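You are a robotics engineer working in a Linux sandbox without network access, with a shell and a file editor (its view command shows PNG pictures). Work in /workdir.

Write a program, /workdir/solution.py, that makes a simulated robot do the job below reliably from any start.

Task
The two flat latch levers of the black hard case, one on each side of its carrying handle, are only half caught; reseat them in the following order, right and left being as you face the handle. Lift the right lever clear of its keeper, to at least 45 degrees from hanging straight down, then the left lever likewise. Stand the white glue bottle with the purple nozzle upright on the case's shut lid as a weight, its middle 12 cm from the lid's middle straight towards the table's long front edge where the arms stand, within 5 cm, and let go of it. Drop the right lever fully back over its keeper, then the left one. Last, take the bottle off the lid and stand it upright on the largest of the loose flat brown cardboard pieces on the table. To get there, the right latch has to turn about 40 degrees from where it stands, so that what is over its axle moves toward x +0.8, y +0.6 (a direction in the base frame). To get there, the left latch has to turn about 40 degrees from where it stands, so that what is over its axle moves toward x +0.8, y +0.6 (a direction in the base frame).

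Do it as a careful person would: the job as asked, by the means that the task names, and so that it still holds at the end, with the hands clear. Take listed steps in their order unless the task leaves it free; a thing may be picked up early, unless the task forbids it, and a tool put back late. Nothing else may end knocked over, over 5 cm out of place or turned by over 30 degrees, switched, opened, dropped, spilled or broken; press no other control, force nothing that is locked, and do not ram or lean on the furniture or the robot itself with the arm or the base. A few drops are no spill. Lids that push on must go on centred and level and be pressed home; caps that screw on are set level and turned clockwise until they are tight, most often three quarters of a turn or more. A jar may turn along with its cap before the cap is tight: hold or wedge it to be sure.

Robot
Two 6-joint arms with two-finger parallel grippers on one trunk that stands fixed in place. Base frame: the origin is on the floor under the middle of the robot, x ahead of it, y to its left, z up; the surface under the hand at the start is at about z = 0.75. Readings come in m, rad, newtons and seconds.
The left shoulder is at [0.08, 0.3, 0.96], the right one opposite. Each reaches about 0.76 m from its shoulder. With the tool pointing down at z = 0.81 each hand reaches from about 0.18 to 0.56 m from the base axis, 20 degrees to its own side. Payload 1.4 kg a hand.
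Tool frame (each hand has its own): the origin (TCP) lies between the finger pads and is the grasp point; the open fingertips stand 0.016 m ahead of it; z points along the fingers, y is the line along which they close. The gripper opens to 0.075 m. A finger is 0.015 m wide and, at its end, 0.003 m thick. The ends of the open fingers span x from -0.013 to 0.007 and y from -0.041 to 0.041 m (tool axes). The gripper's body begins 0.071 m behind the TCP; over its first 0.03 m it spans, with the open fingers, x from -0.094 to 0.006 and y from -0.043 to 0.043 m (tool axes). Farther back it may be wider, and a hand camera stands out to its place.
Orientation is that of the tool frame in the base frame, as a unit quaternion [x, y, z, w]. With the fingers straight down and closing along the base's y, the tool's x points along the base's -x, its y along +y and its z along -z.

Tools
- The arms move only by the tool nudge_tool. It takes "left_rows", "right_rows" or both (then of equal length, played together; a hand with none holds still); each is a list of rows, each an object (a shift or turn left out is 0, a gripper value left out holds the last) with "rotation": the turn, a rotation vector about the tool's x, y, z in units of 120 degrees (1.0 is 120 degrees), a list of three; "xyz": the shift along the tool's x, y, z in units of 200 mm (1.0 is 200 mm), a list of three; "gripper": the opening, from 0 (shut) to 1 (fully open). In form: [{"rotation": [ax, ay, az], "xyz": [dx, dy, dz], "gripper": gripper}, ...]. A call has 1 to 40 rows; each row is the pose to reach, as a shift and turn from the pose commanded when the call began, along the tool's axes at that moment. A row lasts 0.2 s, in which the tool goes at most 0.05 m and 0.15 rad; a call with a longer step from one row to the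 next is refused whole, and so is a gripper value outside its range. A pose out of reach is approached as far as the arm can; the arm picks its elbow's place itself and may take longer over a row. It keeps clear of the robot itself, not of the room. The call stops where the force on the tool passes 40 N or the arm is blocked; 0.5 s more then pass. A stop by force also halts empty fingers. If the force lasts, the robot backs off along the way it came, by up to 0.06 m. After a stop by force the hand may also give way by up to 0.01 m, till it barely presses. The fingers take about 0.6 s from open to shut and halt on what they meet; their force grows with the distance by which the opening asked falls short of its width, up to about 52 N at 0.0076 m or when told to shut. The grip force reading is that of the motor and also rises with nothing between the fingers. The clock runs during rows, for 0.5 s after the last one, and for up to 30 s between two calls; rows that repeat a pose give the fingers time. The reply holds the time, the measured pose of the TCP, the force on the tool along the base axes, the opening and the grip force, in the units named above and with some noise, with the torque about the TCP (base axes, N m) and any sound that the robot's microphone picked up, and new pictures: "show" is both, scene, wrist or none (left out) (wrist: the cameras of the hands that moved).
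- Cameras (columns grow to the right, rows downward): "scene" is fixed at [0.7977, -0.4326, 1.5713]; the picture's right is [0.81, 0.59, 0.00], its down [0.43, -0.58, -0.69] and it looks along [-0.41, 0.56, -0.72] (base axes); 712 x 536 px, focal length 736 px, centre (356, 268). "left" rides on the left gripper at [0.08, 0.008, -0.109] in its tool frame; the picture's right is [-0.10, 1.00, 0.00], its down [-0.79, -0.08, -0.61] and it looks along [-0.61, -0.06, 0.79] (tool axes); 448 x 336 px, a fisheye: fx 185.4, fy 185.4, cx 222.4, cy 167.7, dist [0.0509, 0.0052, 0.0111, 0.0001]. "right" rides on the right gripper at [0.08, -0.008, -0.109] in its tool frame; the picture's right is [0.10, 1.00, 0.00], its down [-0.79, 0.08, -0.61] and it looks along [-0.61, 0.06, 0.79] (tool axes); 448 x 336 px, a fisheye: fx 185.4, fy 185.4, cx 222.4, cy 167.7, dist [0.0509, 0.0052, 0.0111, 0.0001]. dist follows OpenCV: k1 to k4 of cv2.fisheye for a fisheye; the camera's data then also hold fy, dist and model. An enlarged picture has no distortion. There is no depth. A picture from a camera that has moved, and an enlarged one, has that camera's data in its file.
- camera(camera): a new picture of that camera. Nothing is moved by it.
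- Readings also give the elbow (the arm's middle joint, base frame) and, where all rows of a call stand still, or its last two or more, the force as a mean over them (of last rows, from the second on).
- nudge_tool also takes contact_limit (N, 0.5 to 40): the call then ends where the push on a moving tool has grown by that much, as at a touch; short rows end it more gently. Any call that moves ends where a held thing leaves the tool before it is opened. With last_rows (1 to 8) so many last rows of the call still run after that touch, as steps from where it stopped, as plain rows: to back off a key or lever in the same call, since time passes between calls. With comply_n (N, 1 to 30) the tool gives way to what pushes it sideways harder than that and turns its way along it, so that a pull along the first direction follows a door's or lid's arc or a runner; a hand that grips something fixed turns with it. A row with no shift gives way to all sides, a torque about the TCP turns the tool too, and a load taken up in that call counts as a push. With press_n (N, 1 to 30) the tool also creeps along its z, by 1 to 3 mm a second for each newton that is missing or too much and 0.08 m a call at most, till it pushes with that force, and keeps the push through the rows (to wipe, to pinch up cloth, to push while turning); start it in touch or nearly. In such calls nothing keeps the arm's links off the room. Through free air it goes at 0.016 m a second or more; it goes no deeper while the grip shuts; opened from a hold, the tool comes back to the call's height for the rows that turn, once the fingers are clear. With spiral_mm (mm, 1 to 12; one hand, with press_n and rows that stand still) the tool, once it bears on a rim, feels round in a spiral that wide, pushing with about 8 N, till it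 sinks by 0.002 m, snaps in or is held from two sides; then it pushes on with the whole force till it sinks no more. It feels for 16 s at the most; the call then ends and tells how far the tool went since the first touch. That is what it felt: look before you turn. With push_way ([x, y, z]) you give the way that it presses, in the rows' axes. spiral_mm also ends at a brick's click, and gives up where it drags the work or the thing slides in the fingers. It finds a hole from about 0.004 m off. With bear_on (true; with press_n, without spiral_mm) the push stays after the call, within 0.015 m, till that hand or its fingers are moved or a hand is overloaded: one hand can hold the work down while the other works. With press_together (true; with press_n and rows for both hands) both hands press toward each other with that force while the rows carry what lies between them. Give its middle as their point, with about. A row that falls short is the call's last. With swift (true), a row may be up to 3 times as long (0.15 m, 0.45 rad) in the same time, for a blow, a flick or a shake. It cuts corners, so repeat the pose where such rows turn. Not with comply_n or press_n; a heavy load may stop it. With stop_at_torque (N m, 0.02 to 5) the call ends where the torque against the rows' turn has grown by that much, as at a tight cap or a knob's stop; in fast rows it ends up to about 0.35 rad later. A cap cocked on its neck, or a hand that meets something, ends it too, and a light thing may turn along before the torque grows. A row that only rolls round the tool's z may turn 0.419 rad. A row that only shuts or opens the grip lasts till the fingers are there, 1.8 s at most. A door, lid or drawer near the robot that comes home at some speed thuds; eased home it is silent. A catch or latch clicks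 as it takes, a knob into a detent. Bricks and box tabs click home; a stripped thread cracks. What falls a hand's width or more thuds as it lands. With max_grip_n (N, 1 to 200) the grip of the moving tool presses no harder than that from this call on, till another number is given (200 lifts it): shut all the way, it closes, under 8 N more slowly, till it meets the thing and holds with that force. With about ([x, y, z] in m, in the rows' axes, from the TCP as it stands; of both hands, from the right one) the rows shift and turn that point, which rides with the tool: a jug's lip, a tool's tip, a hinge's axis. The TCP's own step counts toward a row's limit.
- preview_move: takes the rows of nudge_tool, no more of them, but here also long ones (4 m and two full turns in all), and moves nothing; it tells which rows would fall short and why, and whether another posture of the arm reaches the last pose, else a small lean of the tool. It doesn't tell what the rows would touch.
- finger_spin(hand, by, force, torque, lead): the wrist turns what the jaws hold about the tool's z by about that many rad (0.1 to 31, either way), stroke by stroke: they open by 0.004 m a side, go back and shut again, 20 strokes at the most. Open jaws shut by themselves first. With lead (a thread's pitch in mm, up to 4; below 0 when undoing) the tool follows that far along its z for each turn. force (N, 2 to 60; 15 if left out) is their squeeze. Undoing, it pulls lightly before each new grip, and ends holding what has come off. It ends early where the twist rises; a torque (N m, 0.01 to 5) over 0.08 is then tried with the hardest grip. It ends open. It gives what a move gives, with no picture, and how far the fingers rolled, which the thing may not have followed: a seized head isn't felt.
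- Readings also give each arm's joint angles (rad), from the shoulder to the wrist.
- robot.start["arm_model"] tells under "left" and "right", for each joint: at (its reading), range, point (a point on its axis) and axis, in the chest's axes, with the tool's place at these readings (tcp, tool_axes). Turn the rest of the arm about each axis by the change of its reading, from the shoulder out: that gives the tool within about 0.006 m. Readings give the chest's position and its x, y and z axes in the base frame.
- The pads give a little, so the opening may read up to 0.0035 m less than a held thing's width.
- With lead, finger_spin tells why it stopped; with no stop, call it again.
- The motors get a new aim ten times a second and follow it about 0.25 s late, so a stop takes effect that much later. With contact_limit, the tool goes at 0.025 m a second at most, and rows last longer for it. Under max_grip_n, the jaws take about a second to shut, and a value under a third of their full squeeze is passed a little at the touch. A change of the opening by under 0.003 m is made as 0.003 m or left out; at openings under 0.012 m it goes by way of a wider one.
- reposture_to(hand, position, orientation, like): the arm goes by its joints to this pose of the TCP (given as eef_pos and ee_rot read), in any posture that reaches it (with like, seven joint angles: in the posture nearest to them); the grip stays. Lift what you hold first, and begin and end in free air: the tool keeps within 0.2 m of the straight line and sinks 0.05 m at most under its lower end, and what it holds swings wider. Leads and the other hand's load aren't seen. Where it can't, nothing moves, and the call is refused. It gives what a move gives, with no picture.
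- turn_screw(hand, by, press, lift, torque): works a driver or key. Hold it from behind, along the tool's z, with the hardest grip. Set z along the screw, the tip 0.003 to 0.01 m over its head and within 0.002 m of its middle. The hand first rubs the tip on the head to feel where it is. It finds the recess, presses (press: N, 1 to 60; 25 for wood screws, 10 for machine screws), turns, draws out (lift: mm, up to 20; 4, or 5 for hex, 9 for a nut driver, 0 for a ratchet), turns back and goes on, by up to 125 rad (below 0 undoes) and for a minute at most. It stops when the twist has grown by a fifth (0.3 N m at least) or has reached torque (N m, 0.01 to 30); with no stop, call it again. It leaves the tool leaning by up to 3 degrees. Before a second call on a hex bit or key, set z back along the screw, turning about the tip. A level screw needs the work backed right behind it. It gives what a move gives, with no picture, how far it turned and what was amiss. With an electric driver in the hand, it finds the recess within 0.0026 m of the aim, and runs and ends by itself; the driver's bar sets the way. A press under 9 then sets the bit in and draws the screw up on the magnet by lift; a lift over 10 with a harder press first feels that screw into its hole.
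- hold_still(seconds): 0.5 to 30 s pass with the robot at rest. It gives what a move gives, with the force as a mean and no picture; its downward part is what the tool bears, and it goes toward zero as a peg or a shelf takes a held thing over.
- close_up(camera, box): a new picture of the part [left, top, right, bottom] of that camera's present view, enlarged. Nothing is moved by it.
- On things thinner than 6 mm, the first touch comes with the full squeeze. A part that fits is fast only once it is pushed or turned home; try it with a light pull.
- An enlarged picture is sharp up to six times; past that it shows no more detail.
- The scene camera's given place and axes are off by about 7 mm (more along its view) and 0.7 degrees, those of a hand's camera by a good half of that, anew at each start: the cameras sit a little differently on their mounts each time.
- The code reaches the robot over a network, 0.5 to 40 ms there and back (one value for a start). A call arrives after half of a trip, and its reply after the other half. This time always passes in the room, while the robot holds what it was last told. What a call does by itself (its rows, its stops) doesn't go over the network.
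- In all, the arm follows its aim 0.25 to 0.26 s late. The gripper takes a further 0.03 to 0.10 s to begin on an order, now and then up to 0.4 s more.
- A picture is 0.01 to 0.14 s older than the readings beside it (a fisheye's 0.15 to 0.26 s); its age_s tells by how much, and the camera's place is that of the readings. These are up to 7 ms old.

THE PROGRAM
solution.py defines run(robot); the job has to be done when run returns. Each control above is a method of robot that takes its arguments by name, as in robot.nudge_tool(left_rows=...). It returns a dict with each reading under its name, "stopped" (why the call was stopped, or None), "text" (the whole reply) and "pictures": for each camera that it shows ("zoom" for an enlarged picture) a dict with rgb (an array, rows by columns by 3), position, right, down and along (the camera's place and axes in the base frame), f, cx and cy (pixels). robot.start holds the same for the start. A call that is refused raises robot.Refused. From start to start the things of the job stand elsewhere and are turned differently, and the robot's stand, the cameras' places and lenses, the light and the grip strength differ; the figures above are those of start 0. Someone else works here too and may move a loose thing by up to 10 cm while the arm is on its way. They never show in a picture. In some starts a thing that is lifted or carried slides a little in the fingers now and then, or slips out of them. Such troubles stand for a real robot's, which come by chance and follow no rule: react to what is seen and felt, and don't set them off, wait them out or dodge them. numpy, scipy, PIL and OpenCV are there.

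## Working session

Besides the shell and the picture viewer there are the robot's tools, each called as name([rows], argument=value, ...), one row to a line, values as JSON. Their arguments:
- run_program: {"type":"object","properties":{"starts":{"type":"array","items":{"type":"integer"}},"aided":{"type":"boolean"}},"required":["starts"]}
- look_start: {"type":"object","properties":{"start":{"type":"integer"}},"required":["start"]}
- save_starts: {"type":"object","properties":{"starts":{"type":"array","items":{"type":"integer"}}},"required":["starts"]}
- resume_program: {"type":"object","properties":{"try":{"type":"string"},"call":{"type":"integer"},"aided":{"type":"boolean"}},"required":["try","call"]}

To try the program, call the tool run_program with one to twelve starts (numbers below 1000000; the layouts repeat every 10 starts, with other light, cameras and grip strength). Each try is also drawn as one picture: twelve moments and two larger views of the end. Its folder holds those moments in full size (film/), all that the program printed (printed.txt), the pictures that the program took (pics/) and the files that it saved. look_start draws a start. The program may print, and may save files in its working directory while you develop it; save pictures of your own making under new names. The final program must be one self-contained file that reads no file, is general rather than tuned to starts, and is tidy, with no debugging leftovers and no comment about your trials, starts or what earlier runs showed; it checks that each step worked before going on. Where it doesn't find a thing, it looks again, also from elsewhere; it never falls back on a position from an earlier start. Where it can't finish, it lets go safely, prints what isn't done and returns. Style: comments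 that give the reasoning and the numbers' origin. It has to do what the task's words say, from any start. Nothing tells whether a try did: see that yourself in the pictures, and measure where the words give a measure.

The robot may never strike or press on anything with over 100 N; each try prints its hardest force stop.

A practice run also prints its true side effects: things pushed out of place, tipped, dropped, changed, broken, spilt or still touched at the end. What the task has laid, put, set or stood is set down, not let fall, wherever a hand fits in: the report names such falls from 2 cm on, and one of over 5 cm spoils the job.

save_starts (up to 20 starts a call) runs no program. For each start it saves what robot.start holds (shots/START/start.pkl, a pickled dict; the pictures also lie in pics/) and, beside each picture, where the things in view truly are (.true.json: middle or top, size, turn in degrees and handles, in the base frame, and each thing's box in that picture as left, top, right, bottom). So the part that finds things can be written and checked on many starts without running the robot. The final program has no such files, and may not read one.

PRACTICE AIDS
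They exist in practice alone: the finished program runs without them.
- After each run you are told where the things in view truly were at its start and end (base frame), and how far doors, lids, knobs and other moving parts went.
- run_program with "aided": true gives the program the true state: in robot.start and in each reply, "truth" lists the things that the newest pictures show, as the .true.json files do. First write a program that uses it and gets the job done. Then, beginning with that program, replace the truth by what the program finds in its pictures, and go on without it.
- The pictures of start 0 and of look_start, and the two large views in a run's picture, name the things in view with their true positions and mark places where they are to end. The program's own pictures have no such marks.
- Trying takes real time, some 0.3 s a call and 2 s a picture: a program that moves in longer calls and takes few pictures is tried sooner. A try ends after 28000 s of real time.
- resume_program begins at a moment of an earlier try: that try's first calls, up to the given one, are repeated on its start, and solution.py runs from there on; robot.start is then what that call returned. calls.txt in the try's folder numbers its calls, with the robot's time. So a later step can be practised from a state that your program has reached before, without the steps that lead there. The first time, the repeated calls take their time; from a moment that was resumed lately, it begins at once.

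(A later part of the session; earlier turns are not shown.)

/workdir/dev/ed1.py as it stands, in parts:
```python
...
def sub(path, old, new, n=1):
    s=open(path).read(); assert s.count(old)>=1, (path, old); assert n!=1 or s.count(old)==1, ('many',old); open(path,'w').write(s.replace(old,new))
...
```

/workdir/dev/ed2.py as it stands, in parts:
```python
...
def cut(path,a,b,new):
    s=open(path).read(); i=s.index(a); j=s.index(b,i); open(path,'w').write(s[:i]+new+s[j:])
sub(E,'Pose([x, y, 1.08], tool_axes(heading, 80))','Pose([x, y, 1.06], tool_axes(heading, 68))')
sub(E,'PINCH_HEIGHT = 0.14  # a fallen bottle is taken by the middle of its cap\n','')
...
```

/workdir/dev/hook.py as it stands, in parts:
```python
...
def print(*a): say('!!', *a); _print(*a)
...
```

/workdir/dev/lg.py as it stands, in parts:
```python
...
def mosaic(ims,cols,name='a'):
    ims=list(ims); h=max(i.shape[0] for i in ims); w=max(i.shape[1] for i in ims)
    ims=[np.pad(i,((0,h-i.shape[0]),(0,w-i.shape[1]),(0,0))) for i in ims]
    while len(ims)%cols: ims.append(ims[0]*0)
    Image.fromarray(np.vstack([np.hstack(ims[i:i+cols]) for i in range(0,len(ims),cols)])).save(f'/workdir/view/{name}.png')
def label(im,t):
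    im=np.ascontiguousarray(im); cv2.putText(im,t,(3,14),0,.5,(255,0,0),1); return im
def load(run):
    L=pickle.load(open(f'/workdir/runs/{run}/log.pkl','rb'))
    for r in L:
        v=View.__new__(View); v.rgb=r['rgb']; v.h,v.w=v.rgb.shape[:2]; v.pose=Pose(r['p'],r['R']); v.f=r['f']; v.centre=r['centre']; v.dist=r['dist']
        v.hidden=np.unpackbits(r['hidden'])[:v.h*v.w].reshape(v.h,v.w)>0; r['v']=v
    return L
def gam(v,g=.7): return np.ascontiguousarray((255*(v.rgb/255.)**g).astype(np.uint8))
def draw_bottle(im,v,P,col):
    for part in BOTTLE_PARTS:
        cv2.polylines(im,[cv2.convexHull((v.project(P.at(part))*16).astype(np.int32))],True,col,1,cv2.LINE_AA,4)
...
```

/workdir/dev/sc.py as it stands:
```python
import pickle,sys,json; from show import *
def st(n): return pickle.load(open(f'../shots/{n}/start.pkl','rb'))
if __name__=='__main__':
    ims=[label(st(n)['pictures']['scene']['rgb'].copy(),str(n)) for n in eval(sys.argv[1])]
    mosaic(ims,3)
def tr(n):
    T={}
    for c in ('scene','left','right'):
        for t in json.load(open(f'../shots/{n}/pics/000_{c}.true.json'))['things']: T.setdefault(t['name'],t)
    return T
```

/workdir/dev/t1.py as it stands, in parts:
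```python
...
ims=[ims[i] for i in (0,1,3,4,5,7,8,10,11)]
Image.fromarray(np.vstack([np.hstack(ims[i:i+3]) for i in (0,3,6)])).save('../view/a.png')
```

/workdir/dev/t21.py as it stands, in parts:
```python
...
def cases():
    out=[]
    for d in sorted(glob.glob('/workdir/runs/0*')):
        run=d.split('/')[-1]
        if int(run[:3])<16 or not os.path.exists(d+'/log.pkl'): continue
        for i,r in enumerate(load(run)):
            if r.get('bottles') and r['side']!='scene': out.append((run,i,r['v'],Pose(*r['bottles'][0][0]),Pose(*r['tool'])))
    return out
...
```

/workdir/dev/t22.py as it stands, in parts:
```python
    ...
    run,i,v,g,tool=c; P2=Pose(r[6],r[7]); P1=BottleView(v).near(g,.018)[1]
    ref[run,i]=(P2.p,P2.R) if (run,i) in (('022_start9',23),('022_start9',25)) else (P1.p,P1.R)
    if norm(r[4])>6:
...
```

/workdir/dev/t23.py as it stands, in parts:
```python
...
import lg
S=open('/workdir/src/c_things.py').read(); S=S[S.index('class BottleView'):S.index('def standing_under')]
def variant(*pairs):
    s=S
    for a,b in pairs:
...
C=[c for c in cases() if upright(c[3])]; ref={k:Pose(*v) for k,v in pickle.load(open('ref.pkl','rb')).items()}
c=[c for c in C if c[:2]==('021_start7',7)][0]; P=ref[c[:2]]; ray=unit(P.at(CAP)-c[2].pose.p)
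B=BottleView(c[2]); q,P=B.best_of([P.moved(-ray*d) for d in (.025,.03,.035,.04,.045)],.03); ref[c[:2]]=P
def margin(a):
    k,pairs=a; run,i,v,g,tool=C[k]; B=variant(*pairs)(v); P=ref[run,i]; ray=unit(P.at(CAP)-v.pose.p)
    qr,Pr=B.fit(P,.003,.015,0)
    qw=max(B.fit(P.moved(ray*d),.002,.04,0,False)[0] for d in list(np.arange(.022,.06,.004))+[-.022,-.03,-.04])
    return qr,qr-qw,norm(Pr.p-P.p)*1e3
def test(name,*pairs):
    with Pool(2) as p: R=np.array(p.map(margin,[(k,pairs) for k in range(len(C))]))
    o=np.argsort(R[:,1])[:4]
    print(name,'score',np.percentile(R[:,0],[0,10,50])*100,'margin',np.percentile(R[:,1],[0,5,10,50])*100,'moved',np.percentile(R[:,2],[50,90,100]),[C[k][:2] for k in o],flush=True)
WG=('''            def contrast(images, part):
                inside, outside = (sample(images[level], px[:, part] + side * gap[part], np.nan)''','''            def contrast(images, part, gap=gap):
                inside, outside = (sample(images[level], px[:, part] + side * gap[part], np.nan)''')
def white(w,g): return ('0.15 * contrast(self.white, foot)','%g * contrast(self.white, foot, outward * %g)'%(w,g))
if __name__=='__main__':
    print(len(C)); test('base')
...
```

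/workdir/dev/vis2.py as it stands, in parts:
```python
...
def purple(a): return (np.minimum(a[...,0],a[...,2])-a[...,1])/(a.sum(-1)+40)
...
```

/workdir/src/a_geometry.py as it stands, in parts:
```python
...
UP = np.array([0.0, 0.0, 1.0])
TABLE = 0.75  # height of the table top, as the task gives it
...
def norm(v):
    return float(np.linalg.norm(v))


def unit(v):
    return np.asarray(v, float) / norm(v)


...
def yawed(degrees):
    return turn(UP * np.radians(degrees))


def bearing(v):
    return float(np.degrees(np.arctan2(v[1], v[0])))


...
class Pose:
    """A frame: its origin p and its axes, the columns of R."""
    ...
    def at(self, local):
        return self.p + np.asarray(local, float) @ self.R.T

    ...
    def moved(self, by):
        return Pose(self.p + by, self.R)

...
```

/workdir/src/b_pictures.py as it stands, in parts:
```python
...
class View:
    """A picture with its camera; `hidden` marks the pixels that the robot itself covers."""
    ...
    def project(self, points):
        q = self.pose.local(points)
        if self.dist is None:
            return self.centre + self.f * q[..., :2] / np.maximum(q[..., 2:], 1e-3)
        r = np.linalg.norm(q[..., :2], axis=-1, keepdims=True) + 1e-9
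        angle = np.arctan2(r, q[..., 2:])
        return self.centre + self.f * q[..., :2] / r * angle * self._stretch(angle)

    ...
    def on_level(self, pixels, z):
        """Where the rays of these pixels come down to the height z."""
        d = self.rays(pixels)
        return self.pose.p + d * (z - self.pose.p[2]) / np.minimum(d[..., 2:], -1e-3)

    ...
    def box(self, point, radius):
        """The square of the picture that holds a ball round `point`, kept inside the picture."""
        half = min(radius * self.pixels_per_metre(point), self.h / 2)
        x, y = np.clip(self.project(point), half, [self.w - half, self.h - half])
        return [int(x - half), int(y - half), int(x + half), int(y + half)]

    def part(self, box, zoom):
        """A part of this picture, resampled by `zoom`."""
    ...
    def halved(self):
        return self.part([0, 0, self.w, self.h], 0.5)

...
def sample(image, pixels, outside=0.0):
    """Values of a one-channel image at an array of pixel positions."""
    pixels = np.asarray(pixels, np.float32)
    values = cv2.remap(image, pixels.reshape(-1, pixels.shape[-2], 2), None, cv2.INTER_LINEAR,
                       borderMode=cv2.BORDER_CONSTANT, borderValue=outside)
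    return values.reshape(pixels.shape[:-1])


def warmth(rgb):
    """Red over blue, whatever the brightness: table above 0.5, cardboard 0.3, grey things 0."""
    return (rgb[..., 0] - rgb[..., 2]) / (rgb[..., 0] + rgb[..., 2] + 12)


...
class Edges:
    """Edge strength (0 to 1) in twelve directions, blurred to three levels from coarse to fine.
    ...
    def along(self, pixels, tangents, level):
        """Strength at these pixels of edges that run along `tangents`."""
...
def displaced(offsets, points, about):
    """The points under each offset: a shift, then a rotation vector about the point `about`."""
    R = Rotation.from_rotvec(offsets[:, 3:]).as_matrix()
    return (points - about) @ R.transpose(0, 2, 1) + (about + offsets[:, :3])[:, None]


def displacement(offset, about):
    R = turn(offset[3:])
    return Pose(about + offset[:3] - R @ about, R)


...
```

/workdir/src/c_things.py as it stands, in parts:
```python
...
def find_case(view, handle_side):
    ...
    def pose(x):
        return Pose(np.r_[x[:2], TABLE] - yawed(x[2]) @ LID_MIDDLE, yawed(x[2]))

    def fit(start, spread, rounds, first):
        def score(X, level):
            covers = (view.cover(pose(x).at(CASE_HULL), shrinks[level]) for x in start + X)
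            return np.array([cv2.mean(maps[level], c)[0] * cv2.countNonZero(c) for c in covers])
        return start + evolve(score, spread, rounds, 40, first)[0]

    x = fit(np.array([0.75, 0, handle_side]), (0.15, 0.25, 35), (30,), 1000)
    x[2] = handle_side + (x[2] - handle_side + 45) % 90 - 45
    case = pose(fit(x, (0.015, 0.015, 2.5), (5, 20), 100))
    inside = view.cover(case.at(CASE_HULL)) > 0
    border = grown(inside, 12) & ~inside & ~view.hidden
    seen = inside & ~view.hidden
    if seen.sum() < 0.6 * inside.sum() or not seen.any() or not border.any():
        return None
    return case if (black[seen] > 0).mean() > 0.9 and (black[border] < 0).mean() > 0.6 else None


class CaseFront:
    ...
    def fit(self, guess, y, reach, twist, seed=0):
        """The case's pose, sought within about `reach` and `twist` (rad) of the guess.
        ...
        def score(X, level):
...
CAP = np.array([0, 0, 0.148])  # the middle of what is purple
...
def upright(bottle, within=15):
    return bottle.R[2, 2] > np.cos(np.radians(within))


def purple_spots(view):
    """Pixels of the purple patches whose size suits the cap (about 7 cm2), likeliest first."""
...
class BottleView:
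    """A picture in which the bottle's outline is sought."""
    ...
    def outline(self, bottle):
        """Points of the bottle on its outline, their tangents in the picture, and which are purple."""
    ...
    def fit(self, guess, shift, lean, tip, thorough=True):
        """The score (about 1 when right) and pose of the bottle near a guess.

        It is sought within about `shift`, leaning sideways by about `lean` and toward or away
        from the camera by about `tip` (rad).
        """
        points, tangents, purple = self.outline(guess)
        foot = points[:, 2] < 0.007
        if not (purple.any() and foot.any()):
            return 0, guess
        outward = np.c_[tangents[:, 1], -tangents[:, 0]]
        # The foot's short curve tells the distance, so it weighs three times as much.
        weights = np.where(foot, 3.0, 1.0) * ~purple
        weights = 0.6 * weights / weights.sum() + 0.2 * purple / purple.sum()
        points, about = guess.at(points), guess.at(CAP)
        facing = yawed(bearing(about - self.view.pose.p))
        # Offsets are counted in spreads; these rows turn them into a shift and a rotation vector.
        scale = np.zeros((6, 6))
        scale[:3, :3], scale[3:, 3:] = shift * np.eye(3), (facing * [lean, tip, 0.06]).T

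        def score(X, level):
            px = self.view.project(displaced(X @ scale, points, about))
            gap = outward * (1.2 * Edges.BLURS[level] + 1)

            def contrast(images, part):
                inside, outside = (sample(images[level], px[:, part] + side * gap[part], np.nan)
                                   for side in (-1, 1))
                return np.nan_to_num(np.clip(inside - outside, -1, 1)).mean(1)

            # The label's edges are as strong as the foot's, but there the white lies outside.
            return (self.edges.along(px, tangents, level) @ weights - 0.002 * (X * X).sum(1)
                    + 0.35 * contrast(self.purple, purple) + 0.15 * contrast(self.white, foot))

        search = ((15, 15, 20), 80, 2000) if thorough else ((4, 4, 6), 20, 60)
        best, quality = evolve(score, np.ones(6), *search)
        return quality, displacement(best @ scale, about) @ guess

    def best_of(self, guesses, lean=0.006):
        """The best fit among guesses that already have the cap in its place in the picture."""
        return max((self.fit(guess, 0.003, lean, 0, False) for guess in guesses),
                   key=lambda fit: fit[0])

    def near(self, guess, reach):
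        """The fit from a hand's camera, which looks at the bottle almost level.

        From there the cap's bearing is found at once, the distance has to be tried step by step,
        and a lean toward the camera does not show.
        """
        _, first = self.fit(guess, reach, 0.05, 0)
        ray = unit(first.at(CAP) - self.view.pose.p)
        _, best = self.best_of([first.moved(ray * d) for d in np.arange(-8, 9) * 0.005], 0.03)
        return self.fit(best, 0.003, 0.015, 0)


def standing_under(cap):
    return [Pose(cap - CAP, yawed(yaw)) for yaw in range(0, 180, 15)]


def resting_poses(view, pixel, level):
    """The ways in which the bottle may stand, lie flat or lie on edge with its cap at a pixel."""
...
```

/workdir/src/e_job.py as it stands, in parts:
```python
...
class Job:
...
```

```bash
cd /workdir/dev; cat > t24.py <<'EOF'
from t23 import *
import matplotlib; matplotlib.use('Agg'); import matplotlib.pyplot as plt
want=[('021_start7',7),('022_start9',23),('017_start0',7),('017_start0',8),('017_start4',18),('017_start2',17),('016_start3',20),('019_start5',37),('019_start7',37),('016_start3',36),('019_start6',37),('019_start0',26)]
fig,ax=plt.subplots(3,4,figsize=(18,10))
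for a,k in zip(ax.flat,want):
    run,i,v,g,tool=[c for c in C if c[:2]==k][0]; P=ref[k]
    toward=unit((v.pose.p-P.p)*[1,1,0]); z=np.arange(-30,90)*1e-3
    px=v.project(P.p+toward*.03+z[:,None]*P.R[:,2]); rgb=np.stack([sample(v.rgb[...,c].astype(np.float32),px) for c in range(3)],-1)
    for c in range(3): a.plot(z*1e3,rgb[:,c],'rgb'[c])
    a.plot(z*1e3,warmth(rgb)*300,'k'); a.set_title(str(k)); a.axvline(0); a.set_ylim(-20,260)
plt.tight_layout(); plt.savefig('../view/a.png',dpi=75)
EOF
python3 t24.py
```

```text
Traceback (most recent call last):
  File "/workdir/dev/t24.py", line 2, in <module>
    import matplotlib; matplotlib.use('Agg'); import matplotlib.pyplot as plt
    ^^^^^^^^^^^^^^^^^
ModuleNotFoundError: No module named 'matplotlib'
```

View /workdir/view/a.png

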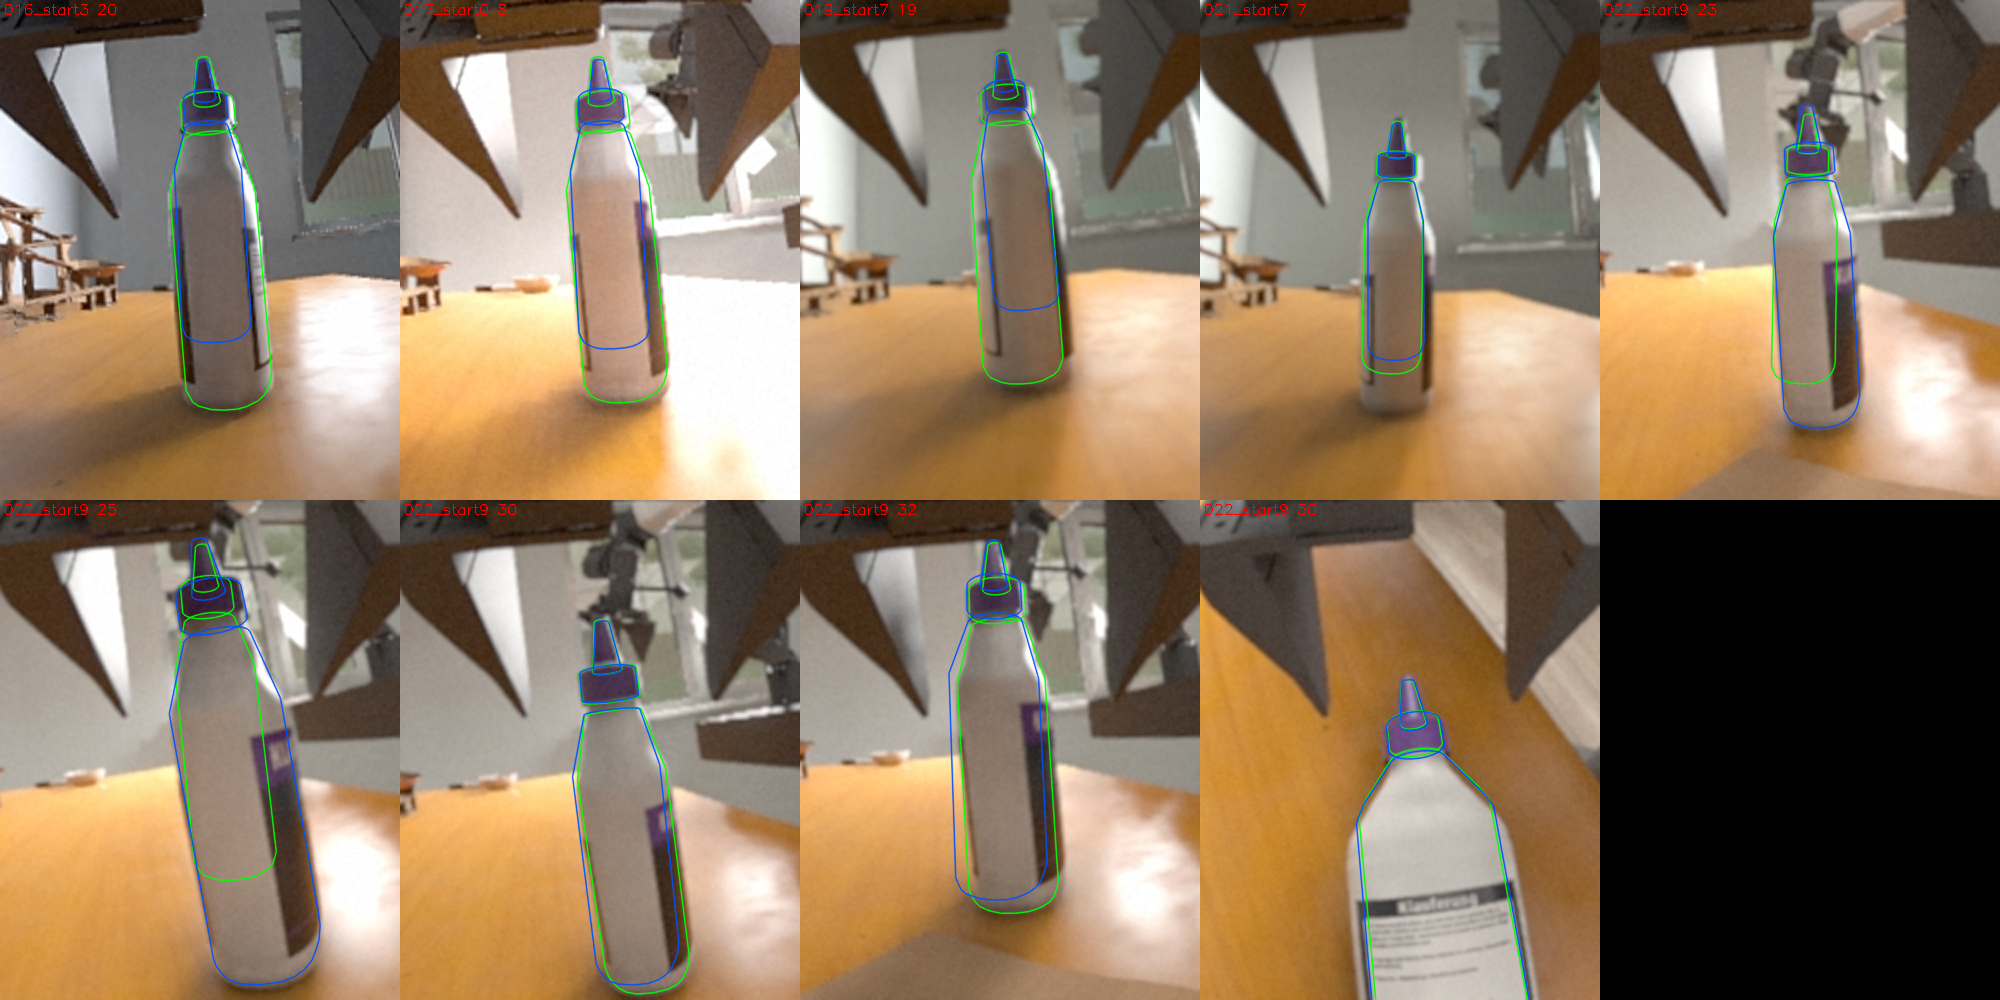

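```bash
cd /workdir/dev; cat > t24.py <<'EOF'
from t23 import *
want=[('021_start7',7),('022_start9',23),('017_start0',7),('017_start0',8),('017_start4',18),('017_start2',17),('016_start3',20),('019_start5',37),('019_start7',37),('016_start3',36),('019_start6',37),('019_start0',26)]
ims=[]
for k in want:
    run,i,v,g,tool=[c for c in C if c[:2]==k][0]; P=ref[k]
    toward=unit((v.pose.p-P.p)*[1,1,0]); z=np.arange(-30,50)*1e-3
    px=v.project(P.p+toward*.03+z[:,None]*P.R[:,2]); rgb=np.stack([sample(v.rgb[...,c].astype(np.float32),px) for c in range(3)],-1)
    im=np.full((270,330,3),255,np.uint8); x=np.arange(len(z))*3
    for y,col in ((rgb[:,0],(255,0,0)),(rgb[:,1],(0,160,0)),(rgb[:,2],(0,0,255)),(warmth(rgb)*300,(0,0,0))): cv2.polylines(im,[np.c_[x,260-y].astype(np.int32)],False,col,1,cv2.LINE_AA)
    im[:,90]=128; cx,cy=v.project(P.p).astype(int); cy=max(cy,45); im[:90,240:]=v.rgb[cy-45:cy+45,cx-45:cx+45][::-1,::-1]
    ims.append(label(im,str(k)))
mosaic(ims,4)
EOF
python3 t24.py
```

```text
(no output)
```

View /workdir/view/a.png

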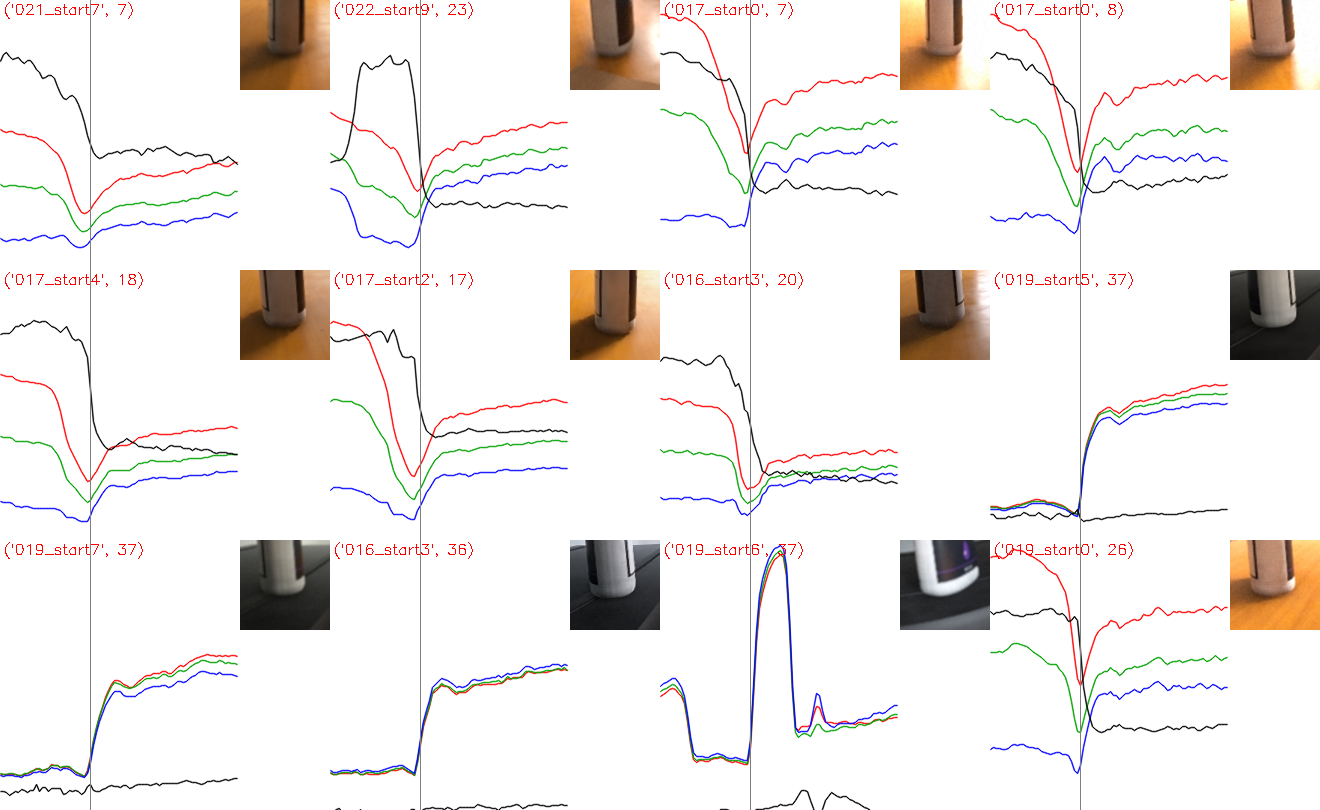

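```bash
cd /workdir/dev; python3 - <<'EOF'
s=open('t23.py').read()
s=s.replace('''    qw=max(B.fit(P.moved(ray*d),.002,.04,0,False)[0] for d in list(np.arange(.022,.06,.004))+[-.022,-.03,-.04])
    return qr,qr-qw,norm(Pr.p-P.p)*1e3''','''    F=[B.fit(P.moved(ray*d),.002,.04,0,False) for d in list(np.arange(.018,.06,.004))+[-.018,-.024,-.03,-.04]]
    qw,dw=max((q,(W.at(CAP)-P.at(CAP))@ray) for q,W in F if abs((W.at(CAP)-P.at(CAP))@ray)>.016)
    return qr,qr-qw,norm(Pr.p-P.p)*1e3,dw*1e3''').replace("[C[k][:2] for k in o]","[(C[k][0][1:3]+C[k][0][9:],C[k][1],round(R[k,3])) for k in o]")
s=s[:s.index("if __name__")]
open('t23.py','w').write(s)
EOF
cat > t25.py <<'EOF'
from t23 import *
for key in (('021_start7',7),('022_start9',23),('017_start0',8),('017_start4',18)):
    run,i,v,g,tool=[c for c in C if c[:2]==key][0]; P=ref[key]; ray=unit(P.at(CAP)-v.pose.p); B=BottleView(v); print(key)
    for d in (-.03,-.02,-.01,0,.01,.02,.03,.04,.05):
        q,W=B.fit(P.moved(ray*d),.0015,.03,0,False); pts,tan,pur=B.outline(W); px=v.project(W.at(pts)); out=np.c_[tan[:,1],-tan[:,0]]; foot=pts[:,2]<.007
        e=B.edges.along(px[None],tan,2)[0]; con=lambda im,part,g: np.clip(sample(im,px[part]-out[part]*g)-sample(im,px[part]+out[part]*g),-1,1).mean()
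        print('  %3.0f q %.2f side %.2f foot %.2f cap %.2f purple %.2f white %.2f %.2f  n'%((W.at(CAP)-P.at(CAP))@ray*1e3,q,e[~foot&~pur].mean(),e[foot].mean(),e[pur].mean(),con(B.purple[2],pur,2.2),con(B.white[2],foot,2.2),con(B.white[2],foot,5)),foot.sum(),(~foot&~pur).sum(),pur.sum())
EOF
python3 t25.py
```

```text
('021_start7', 7)
  -27 q 0.36 side 0.51 foot 0.25 cap 0.43 purple 0.20 white -0.11 -0.18  n 15 47 55
  -17 q 0.49 side 0.49 foot 0.53 cap 0.39 purple 0.29 white 0.13 0.30  n 16 48 54
   -7 q 0.60 side 0.53 foot 0.49 cap 0.45 purple 0.32 white 0.51 0.66  n 16 47 55
    0 q 0.65 side 0.55 foot 0.51 cap 0.50 purple 0.41 white 0.51 0.59  n 16 49 55
    9 q 0.59 side 0.53 foot 0.37 cap 0.51 purple 0.48 white 0.55 0.57  n 16 47 55
   19 q 0.63 side 0.54 foot 0.38 cap 0.56 purple 0.58 white 0.39 0.45  n 15 47 55
   30 q 0.65 side 0.55 foot 0.25 cap 0.57 purple 0.65 white 0.38 0.36  n 13 48 55
   42 q 0.68 side 0.53 foot 0.29 cap 0.62 purple 0.74 white 0.33 0.36  n 15 47 55
   50 q 0.69 side 0.55 foot 0.24 cap 0.63 purple 0.77 white 0.05 0.41  n 13 48 54
('022_start9', 23)
  -27 q 0.35 side 0.40 foot 0.40 cap 0.44 purple 0.39 white -0.69 -0.85  n 16 48 54
  -16 q 0.45 side 0.46 foot 0.34 cap 0.49 purple 0.54 white -0.31 -0.51  n 16 48 53
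   -7 q 0.66 side 0.58 foot 0.46 cap 0.51 purple 0.64 white 0.17 0.23  n 16 48 53
    0 q 0.71 side 0.55 foot 0.52 cap 0.54 purple 0.72 white 0.25 0.25  n 14 48 54
    9 q 0.55 side 0.19 foot 0.24 cap 0.56 purple 0.67 white 0.42 0.67  n 15 48 54
   20 q 0.56 side 0.22 foot 0.14 cap 0.58 purple 0.73 white 0.40 0.63  n 15 48 54
   32 q 0.59 side 0.39 foot 0.17 cap 0.59 purple 0.79 white 0.15 0.37  n 13 49 53
   40 q 0.57 side 0.37 foot 0.16 cap 0.58 purple 0.78 white 0.15 0.59  n 15 50 54
   51 q 0.58 side 0.37 foot 0.16 cap 0.57 purple 0.75 white 0.29 0.64  n 15 49 54
('017_start0', 8)
  -29 q 0.29 side 0.34 foot 0.29 cap 0.31 purple 0.25 white -0.31 -0.25  n 15 47 54
  -17 q 0.37 side 0.37 foot 0.38 cap 0.45 purple 0.36 white -0.38 -0.38  n 16 45 54
   -5 q 0.56 side 0.58 foot 0.38 cap 0.47 purple 0.42 white 0.32 0.40  n 13 45 53
    1 q 0.68 side 0.66 foot 0.49 cap 0.58 purple 0.54 white 0.17 0.15  n 13 45 54
    5 q 0.59 side 0.59 foot 0.42 cap 0.63 purple 0.56 white -0.18 0.14  n 14 49 53
   20 q 0.65 side 0.51 foot 0.26 cap 0.62 purple 0.70 white 0.20 0.23  n 12 46 54
   30 q 0.64 side 0.51 foot 0.28 cap 0.65 purple 0.71 white 0.23 0.37  n 14 48 53
   39 q 0.64 side 0.50 foot 0.21 cap 0.66 purple 0.73 white 0.27 0.36  n 13 45 54
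   49 q 0.64 side 0.46 foot 0.22 cap 0.63 purple 0.69 white 0.33 0.32  n 15 46 54
('017_start4', 18)
  -27 q 0.29 side 0.36 foot 0.20 cap 0.42 purple 0.28 white -0.37 -0.58  n 14 47 54
  -18 q 0.41 side 0.46 foot 0.19 cap 0.47 purple 0.33 white -0.08 -0.21  n 13 45 54
   -8 q 0.54 side 0.50 foot 0.51 cap 0.44 purple 0.41 white 0.22 0.46  n 13 45 54
   -1 q 0.75 side 0.56 foot 0.57 cap 0.61 purple 0.53 white 0.51 0.27  n 15 48 53
    8 q 0.67 side 0.48 foot 0.37 cap 0.62 purple 0.59 white 0.52 0.52  n 15 46 54
   20 q 0.71 side 0.51 foot 0.39 cap 0.65 purple 0.67 white 0.48 0.57  n 15 46 54
   29 q 0.71 side 0.53 foot 0.28 cap 0.66 purple 0.74 white 0.33 0.56  n 13 46 54
   41 q 0.71 side 0.54 foot 0.30 cap 0.68 purple 0.74 white 0.28 0.35  n 14 47 54
   49 q 0.69 side 0.55 foot 0.23 cap 0.68 purple 0.76 white 0.27 0.47  n 12 46 54
```

```bash
cd /workdir/dev; cat > t26.py <<'EOF'
from t23 import *
def sole(w,g,c=.8): return [WG,('0.15 * contrast(self.white, foot)','%g * contrast(self.white, sole, outward * %g)'%(w,g)),
    ('        # The foot\'s short curve','        down = unit(self.view.project(guess.p) - self.view.project(guess.at([0, 0, 0.01])))\n        sole = foot & (outward @ down > %g)\n        if not sole.any(): return 0, guess\n        # The foot\'s short curve'%c)]
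def erode(e): return [('px = self.view.project(displaced(X @ scale, points, about))','px = self.view.project(displaced(X @ scale, points, about)) - %g * outward * purple[:, None]'%e)]
if __name__=='__main__':
    test('base')
    test('erode1',*erode(1)); test('erode1.5',*erode(1.5))
    test('sole .15 3',*sole(.15,3)); test('sole .25 3',*sole(.25,3))
    test('both .15 3 1',*sole(.15,3),*erode(1)); test('both .25 3 1',*sole(.25,3),*erode(1)); test('both .25 4 1.3',*sole(.25,4),*erode(1.3))
EOF
time python3 t26.py
```

```text
base score [53.2 66.8 80. ] margin [-8.  -2.7 -0.4 12.2] moved [ 0.5  1.5 13.7] [('229', 23, 48), ('197', 17, 54), ('217', 7, 56), ('197', 19, 59)]
erode1 score [53.8 70.1 83. ] margin [-5.3  0.1  2.9 14.9] moved [1.1 1.8 9.4] [('229', 23, 20), ('197', 17, 29), ('163', 20, 44), ('217', 7, 26)]
erode1.5 score [55.7 72.3 82.8] margin [-1.7  1.2  5.8 18.2] moved [1.6 2.5 8.7] [('229', 23, 25), ('197', 17, 29), ('197', 19, 30), ('163', 20, 43)]
sole .15 3 score [66.6 75.4 82.9] margin [-1.   5.4  7.4 14.7] moved [0.6 1.9 3.3] [('217', 7, 59), ('163', 19, 47), ('163', 20, 55), ('197', 17, 59)]
sole .25 3 score [76.3 84.7 92.9] margin [ 6.7 11.7 13.3 21.5] moved [0.7 2.1 3.8] [('217', 7, 59), ('163', 19, 47), ('163', 20, 57), ('190', 7, 22)]
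both .15 3 1 score [69.4 78.6 86.6] margin [ 2.3  7.7  9.7 18. ] moved [1.2 2.1 3.4] [('163', 20, 27), ('197', 19, 36), ('217', 7, 51), ('163', 19, 25)]
both .25 3 1 score [78.7 88.4 96.6] margin [ 8.4 14.9 16.3 24.8] moved [1.3 2.1 3.4] [('163', 20, 28), ('197', 19, 37), ('217', 7, 43), ('163', 19, 31)]
both .25 4 1.3 score [79.4 89.2 96.2] margin [ 8.2 14.4 16.4 25.2] moved [1.5 2.3 3.5] [('163', 20, 28), ('216', 8, 28), ('197', 19, 22), ('163', 19, 30)]
real	2m45.487s
user	5m9.564s
sys	0m3.895s
```

```bash
cd /workdir; cat > dev/ed4.py <<'EOF'
exec(open('dev/ed2.py').read().split("sub(E,'Pose([x, y, 1.08]")[0])
cut(C,'        points, tangents, purple = self.outline(guess)\n','        points, about = guess.at(points)','''        points, tangents, purple = self.outline(guess)
        outward = np.c_[tangents[:, 1], -tangents[:, 0]]
        top, bottom = self.view.project(guess.at([[0, 0, 0.01], [0, 0, 0]]))
        foot = points[:, 2] < 0.007
        sole = foot & (outward @ unit(bottom - top + 1e-9) > 0.8)
        if not (purple.any() and sole.any()):
            return 0, guess
        # The foot's short curve tells the distance, so it weighs three times as much.
        weights = np.where(foot, 3.0, 1.0) * ~purple
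        weights = 0.55 * weights / weights.sum() + 0.15 * purple / purple.sum()
''')
cut(C,'        def score(X, level):\n            px = self.view.project(displaced(X @ scale','        search = ','''        def score(X, level):
            # Blur eats about a pixel into the dark cap.
            px = self.view.project(displaced(X @ scale, points, about)) - outward * purple[:, None]

            def contrast(images, part, margin):
                gap = outward[part] * (1.2 * Edges.BLURS[level] + margin)
                inside, outside = (sample(images[level], px[:, part] + side * gap, np.nan)
                                   for side in (-1, 1))
                return np.nan_to_num(np.clip(inside - outside, -1, 1), nan=0.4).mean(1)

            # A smaller bottle fits the labels' edges just as well, but has no end to its white.
            return (self.edges.along(px, tangents, level) @ weights - 0.002 * (X * X).sum(1)
                    + 0.3 * contrast(self.purple, purple, 1) + 0.27 * contrast(self.white, sole, 2))

''')
cut(C,'        _, first = self.fit(guess, reach, 0.05, 0)','\n\ndef standing_under','''        _, first = self.fit(guess, reach, 0.05, 0)
        cap = first.at(CAP)
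        ray = unit(cap - self.view.pose.p)
        steps = product(np.arange(-8, 9) * 0.005, (0, 0.06, -0.06))
        _, best = self.best_of([displacement(np.r_[further * ray, lean * ray], cap) @ first
                                for further, lean in steps], 0.02)
        return self.fit(best, 0.003, 0.015, 0)
''')
EOF
python3 dev/ed4.py; cd dev; cat > t27.py <<'EOF'
from t21 import *
import t23
ref=t23.ref; C=cases()
def job(k):
    run,i,v,g,tool=C[k]; B=BottleView(v); P=ref[run,i]; rng=np.random.default_rng(k); out=[]
    for n in range(3):
        w=rng.normal(size=3)*.03; G=g if n==0 else displacement(np.r_[rng.normal(size=3)*.008,w],tool.p)@P@Pose([0,0,0],yawed(rng.normal()*4))
        q,W=B.near(G,.018); out.append((q,norm(W.at([0,0,.078 if upright(P) else .144])-P.at([0,0,.078 if upright(P) else .144]))*1e3))
    # bottle gone: guess 9 cm aside
    qn=B.near(P.moved(tool.R[:,1]*.11*rng.choice([-1,1])),.006)[0]
    return out,qn
if __name__=='__main__':
    with Pool(2) as p: R=p.map(job,range(len(C)))
    for c,(o,qn) in zip(C,R):
        if min(q for q,e in o)<.75 or max(e for q,e in o)>6: print(c[:2],upright(c[3]),['%.2f %.0f'%x for x in o])
    print(np.percentile([q for o,_ in R for q,e in o],[0,5,50])*100,np.percentile([e for o,_ in R for q,e in o],[50,90,99]),'gone',np.percentile([q for _,q in R],[50,90,100])*100)
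EOF
time python3 t27.py
```

```text
('019_start6', 36) True ['0.90 2', '0.87 1', '0.89 7']
('019_start7', 19) True ['0.77 4', '0.76 3', '0.75 3']
('020_start9', 16) False ['1.06 5', '1.02 7', '1.06 6']
('020_start9', 17) False ['1.06 4', '0.99 6', '1.04 2']
('021_start6', 24) False ['0.94 2', '0.88 7', '0.94 2']
('021_start6', 33) False ['0.95 3', '0.96 4', '0.97 7']
('021_start6', 34) False ['0.95 3', '0.96 5', '0.97 6']
('021_start6', 42) False ['0.95 3', '0.96 4', '0.86 9']
('021_start7', 9) True ['0.74 1', '0.75 2', '0.72 2']
('022_start2', 17) False ['1.03 5', '1.00 2', '1.03 7']
('022_start9', 30) True ['0.68 5', '0.69 6', '0.67 5']
('022_start9', 39) False ['0.77 4', '0.70 2', '0.59 6']
('022_start9', 42) False ['0.65 28', '0.66 20', '0.65 26']
('022_start9', 49) False ['0.67 22', '0.68 22', '0.68 23']
('022_start9', 50) False ['0.62 29', '0.62 29', '0.61 29']
[59.  72.3 89. ] [ 1.8  4.6 27.9] gone [29.8 48.  58.2]
real	2m39.166s
user	5m8.261s
sys	0m0.962s
```

```bash
cd /workdir/dev; grep -n "bias\|TRUTH\|!!" ../runs/022_start9/trace.txt | sed -n '1,4p;32,80p' | cut -c1-120 | grep -v "TRUTH" ; python3 - <<'EOF'
from t21 import *
import t23
ims=[]
for run,i,v,g,tool in cases():
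    if run=='022_start9' and i in (39,42,49,50):
        q,P=BottleView(v).near(g,.018); im=gam(v); draw_bottle(im,v,P,(0,255,0)); draw_bottle(im,v,t23.ref[run,i],(0,80,255)); ims.append(label(im[::-1,::-1],'%d %.2f'%(i,q)))
mosaic(ims,4)
EOF
```

```text
10:   bias right [-2.5 -3.9 13.8] [1.4 0.3 1.7]
22:   bias left [ 12.7  -6.5 -12.7] [ 0.6  0.  -1.2]
27:   bias left [ 12.2  -5.9 -13.7] [ 0.7  0.1 -1.5]
160:   bias left [ 8.7 -4.2 -8.6] [ 1.6 -0.1 -3.3]
165:   bias left [  5.4 -11.8  -9.9] [ 2.1 -0.3 -4.2]
192:!! fell to [0.293, -0.06, 0.771] 90 seen [298. -70. 770.] nozzle -109 False
206:   bias left [20.9  0.8 -0.4] [ 2.  -0.3 -2.8]
211:   bias left [21.2  4.9 12.1] [ 1.9 -0.3 -1.8]
215:!!   setback the fingers did not close on the bottle
237:   bias left [20.2  6.2 20.1] [ 1.9 -0.3 -1.9]
242:   bias left [15.2  3.4  8.8] [ 1.9 -0.2 -1. ]
```

View /workdir/view/a.png

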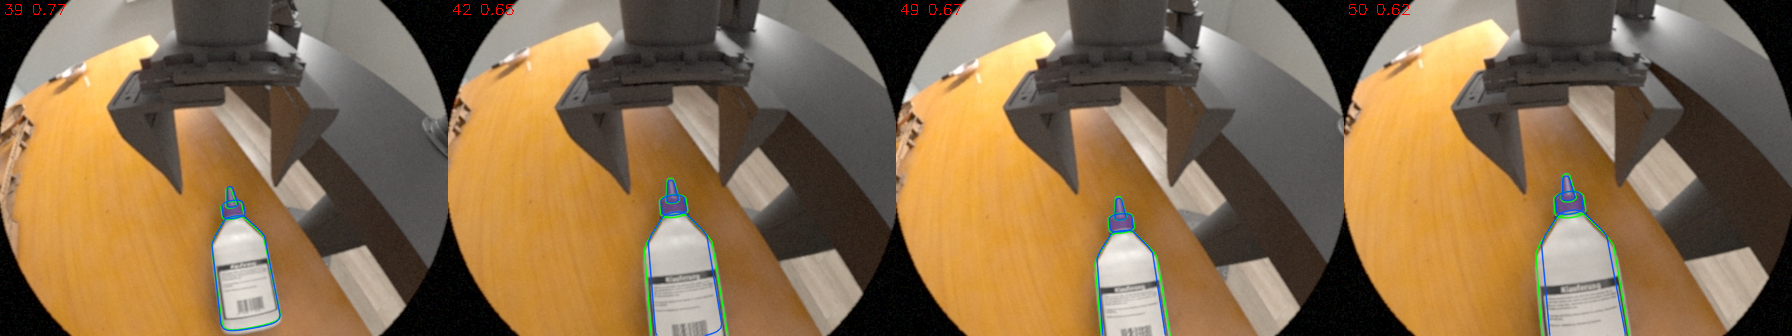

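```bash
cd /workdir/dev; cat > t28.py <<'EOF'
from t21 import *
from sc import st,tr
class Rb: pass
def shot(n):
    rb=Rb(); rb.start=st(n); J=Job(rb); T=tr(n); v=View(rb.start['pictures']['scene']); c=np.array(T['glue bottle']['centre']); out=[]
    for px in purple_spots(v):
        G=resting_poses(v,px,TABLE); box=v.box(G[0].at(CAP),.19); B=BottleView(v.part(box,460/(box[2]-box[0])))
        q,P=B.best_of(G[:12]); q2,P2=B.best_of(G[12:])
        out.append((round(q,2),round(q2,2),round(norm(P.at([0,0,.0875])-c)*1e3)))
    return out
def logs(run):
    L=load(run); out=[]; prev=None
    for i,r in enumerate(L):
        if r['side']!='scene': continue
        v=r['v']
        if r.get('bottles'):
            v.hidden[:]=False; q,P=BottleView(v.halved()).fit(Pose(*r['bottles'][0][0]),.01,.06,.03); old=r['bottles'][0]
            out.append(('held',round(q,2),round(old[2],2),round(norm(P.p-old[1][0])*1e3)))
        elif v.f>900:
            b=r['truth'].get('glue bottle'); px=purple_spots(v)
            if b and b['tilt']<5 and px:
                c=np.array(b['centre']); cap=v.on_level(min(px,key=lambda p:norm(p-v.project(c+UP*.06))),c[2]+.0605); q,P=BottleView(v.halved()).best_of(standing_under(cap))
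                out.append(('close',round(q,2),round((bearing(P.R[:,0])-b['yaw']+90)%180-90)))
    return out
if __name__=='__main__':
    with Pool(2) as p:
        for n,o in zip(range(0,60,3),p.map(shot,range(0,60,3))): print(n,o)
        runs=[d.split('/')[-1] for d in sorted(glob.glob('../runs/01[79]*'))]
        for run,o in zip(runs,p.map(logs,runs)): print(run,[tuple(float(x) if not isinstance(x,str) else x[0] for x in t) for t in o])
EOF
time python3 t28.py 2>&1 | sed 's/np.float64//g; s/np.float32//g'
```

```text
0 [((1.01), (0.48), 10), ((0.24), (0.54), 644)]
3 [((1.04), (0.63), 20)]
6 [((0.87), (0.67), 16)]
9 [((1.05), (0.38), 13), ((0.14), (0.52), 577)]
12 [((1.04), (0.73), 10)]
15 [((0.92), (0.47), 11)]
18 [((1.03), (0.47), 10), ((0.21), (0.4), 645)]
21 [((1.04), (0.49), 21), ((0.14), (0.29), 51)]
24 [((0.8), (0.53), 11)]
27 [((0.95), (0.35), 17)]
30 [((0.99), (0.87), 10)]
33 [((0.99), (0.34), 8)]
36 [((1.05), (0.33), 9), ((0.23), (0.48), 644)]
39 [((1.06), (0.74), 7)]
42 [((1.02), (0.59), 9), ((0.19), (0.5), 546)]
45 [((1.06), (0.63), 27)]
48 [((1.06), (0.42), 8), ((0.2), (0.48), 638)]
51 [((1.04), (0.44), 23)]
54 [((1.08), (0.4), 11)]
57 [((1.0), (0.7), 10)]
017_start0 [('c', 1.05, -2.0), ('h', 0.89, 0.89, 6.0), ('c', 1.0, 4.0), ('c', 0.73, 5.0), ('h', 0.91, 0.92, 6.0), ('c', 0.98, 10.0), ('h', 0.75, 0.88, 3.0), ('c', 0.98, 1.0)]
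017_start1 [('c', 1.01, 3.0), ('h', 0.99, 1.05, 1.0), ('c', 0.71, -4.0), ('h', 0.95, 0.97, 4.0), ('c', 1.04, 9.0), ('h', 0.83, 0.83, 7.0), ('c', 0.94, 0.0)]
017_start2 [('c', 1.01, 0.0), ('h', 0.88, 0.96, 8.0), ('c', 1.01, 4.0), ('h', 0.77, 0.84, 5.0), ('c', 0.94, -2.0)]
017_start4 [('c', 1.09, -1.0), ('h', 0.89, 0.85, 5.0), ('c', 1.03, 1.0), ('c', 1.01, 4.0), ('c', 1.0, 2.0), ('h', 0.85, 0.81, 5.0), ('c', 1.03, 0.0)]
017_start5 [('c', 1.05, 1.0), ('c', 0.86, 1.0)]
017_start8 [('c', 1.02, 5.0), ('h', 1.04, 1.06, 7.0), ('c', 0.93, 5.0), ('h', 0.84, 0.83, 2.0), ('c', 0.92, -3.0)]
019_start0 [('c', 1.05, -2.0), ('h', 1.01, 1.05, 13.0), ('c', 1.0, 1.0), ('c', 0.73, -3.0), ('h', 0.9, 0.95, 6.0), ('c', 1.0, 3.0), ('h', 0.72, 0.78, 4.0), ('c', 0.96, -7.0)]
019_start5 [('c', 1.05, 1.0), ('c', 0.88, 1.0), ('h', 0.94, 0.99, 3.0), ('c', 1.07, 1.0), ('h', 0.47, 0.83, 18.0), ('c', 0.96, -4.0)]
019_start6 [('c', 0.86, -2.0), ('h', 0.9, 0.86, 2.0), ('c', 0.83, 0.0), ('h', 0.85, 0.82, 2.0), ('c', 0.9, 2.0)]
019_start7 [('c', 1.08, -4.0), ('h', 0.92, 0.97, 3.0), ('c', 0.99, 1.0), ('h', 0.92, 0.96, 1.0), ('c', 1.03, -6.0)]
019_start9 [('c', 1.06, -4.0), ('h', 0.99, 1.01, 6.0), ('c', 1.07, 1.0), ('h', 0.92, 0.68, 15.0), ('c', 1.0, -1.0)]
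real	0m26.593s
user	0m49.201s
sys	0m0.850s
```

```bash
cd /workdir/dev; cat > t29.py <<'EOF'
from t21 import *
ims=[]
for run in ('019_start5','019_start0','019_start9','017_start2'):
    L=load(run); r=[r for r in L if r['side']=='scene' and r.get('bottles')][-1]; v=r['v']; v.hidden[:]=False; B=BottleView(v.halved()); g=Pose(*r['bottles'][0][0])
    q,P=B.fit(g,.01,.06,.03); q2,P2=B.fit(P,.005,.03,.02); q3,P3=B.fit(Pose(*r['bottles'][0][1]),.003,.02,.01)
    print(run,'%.2f %.2f %.2f'%(q,q2,q3))
    im=gam(v); draw_bottle(im,v,g,(0,80,255)); draw_bottle(im,v,P,(0,255,0)); ims.append(im[:,100:550])
mosaic(ims,4)
EOF
python3 t29.py
```

```text
019_start5 0.47 0.62 0.43
019_start0 0.72 0.68 0.79
019_start9 0.92 0.92 0.85
017_start2 0.77 0.79 0.75
```

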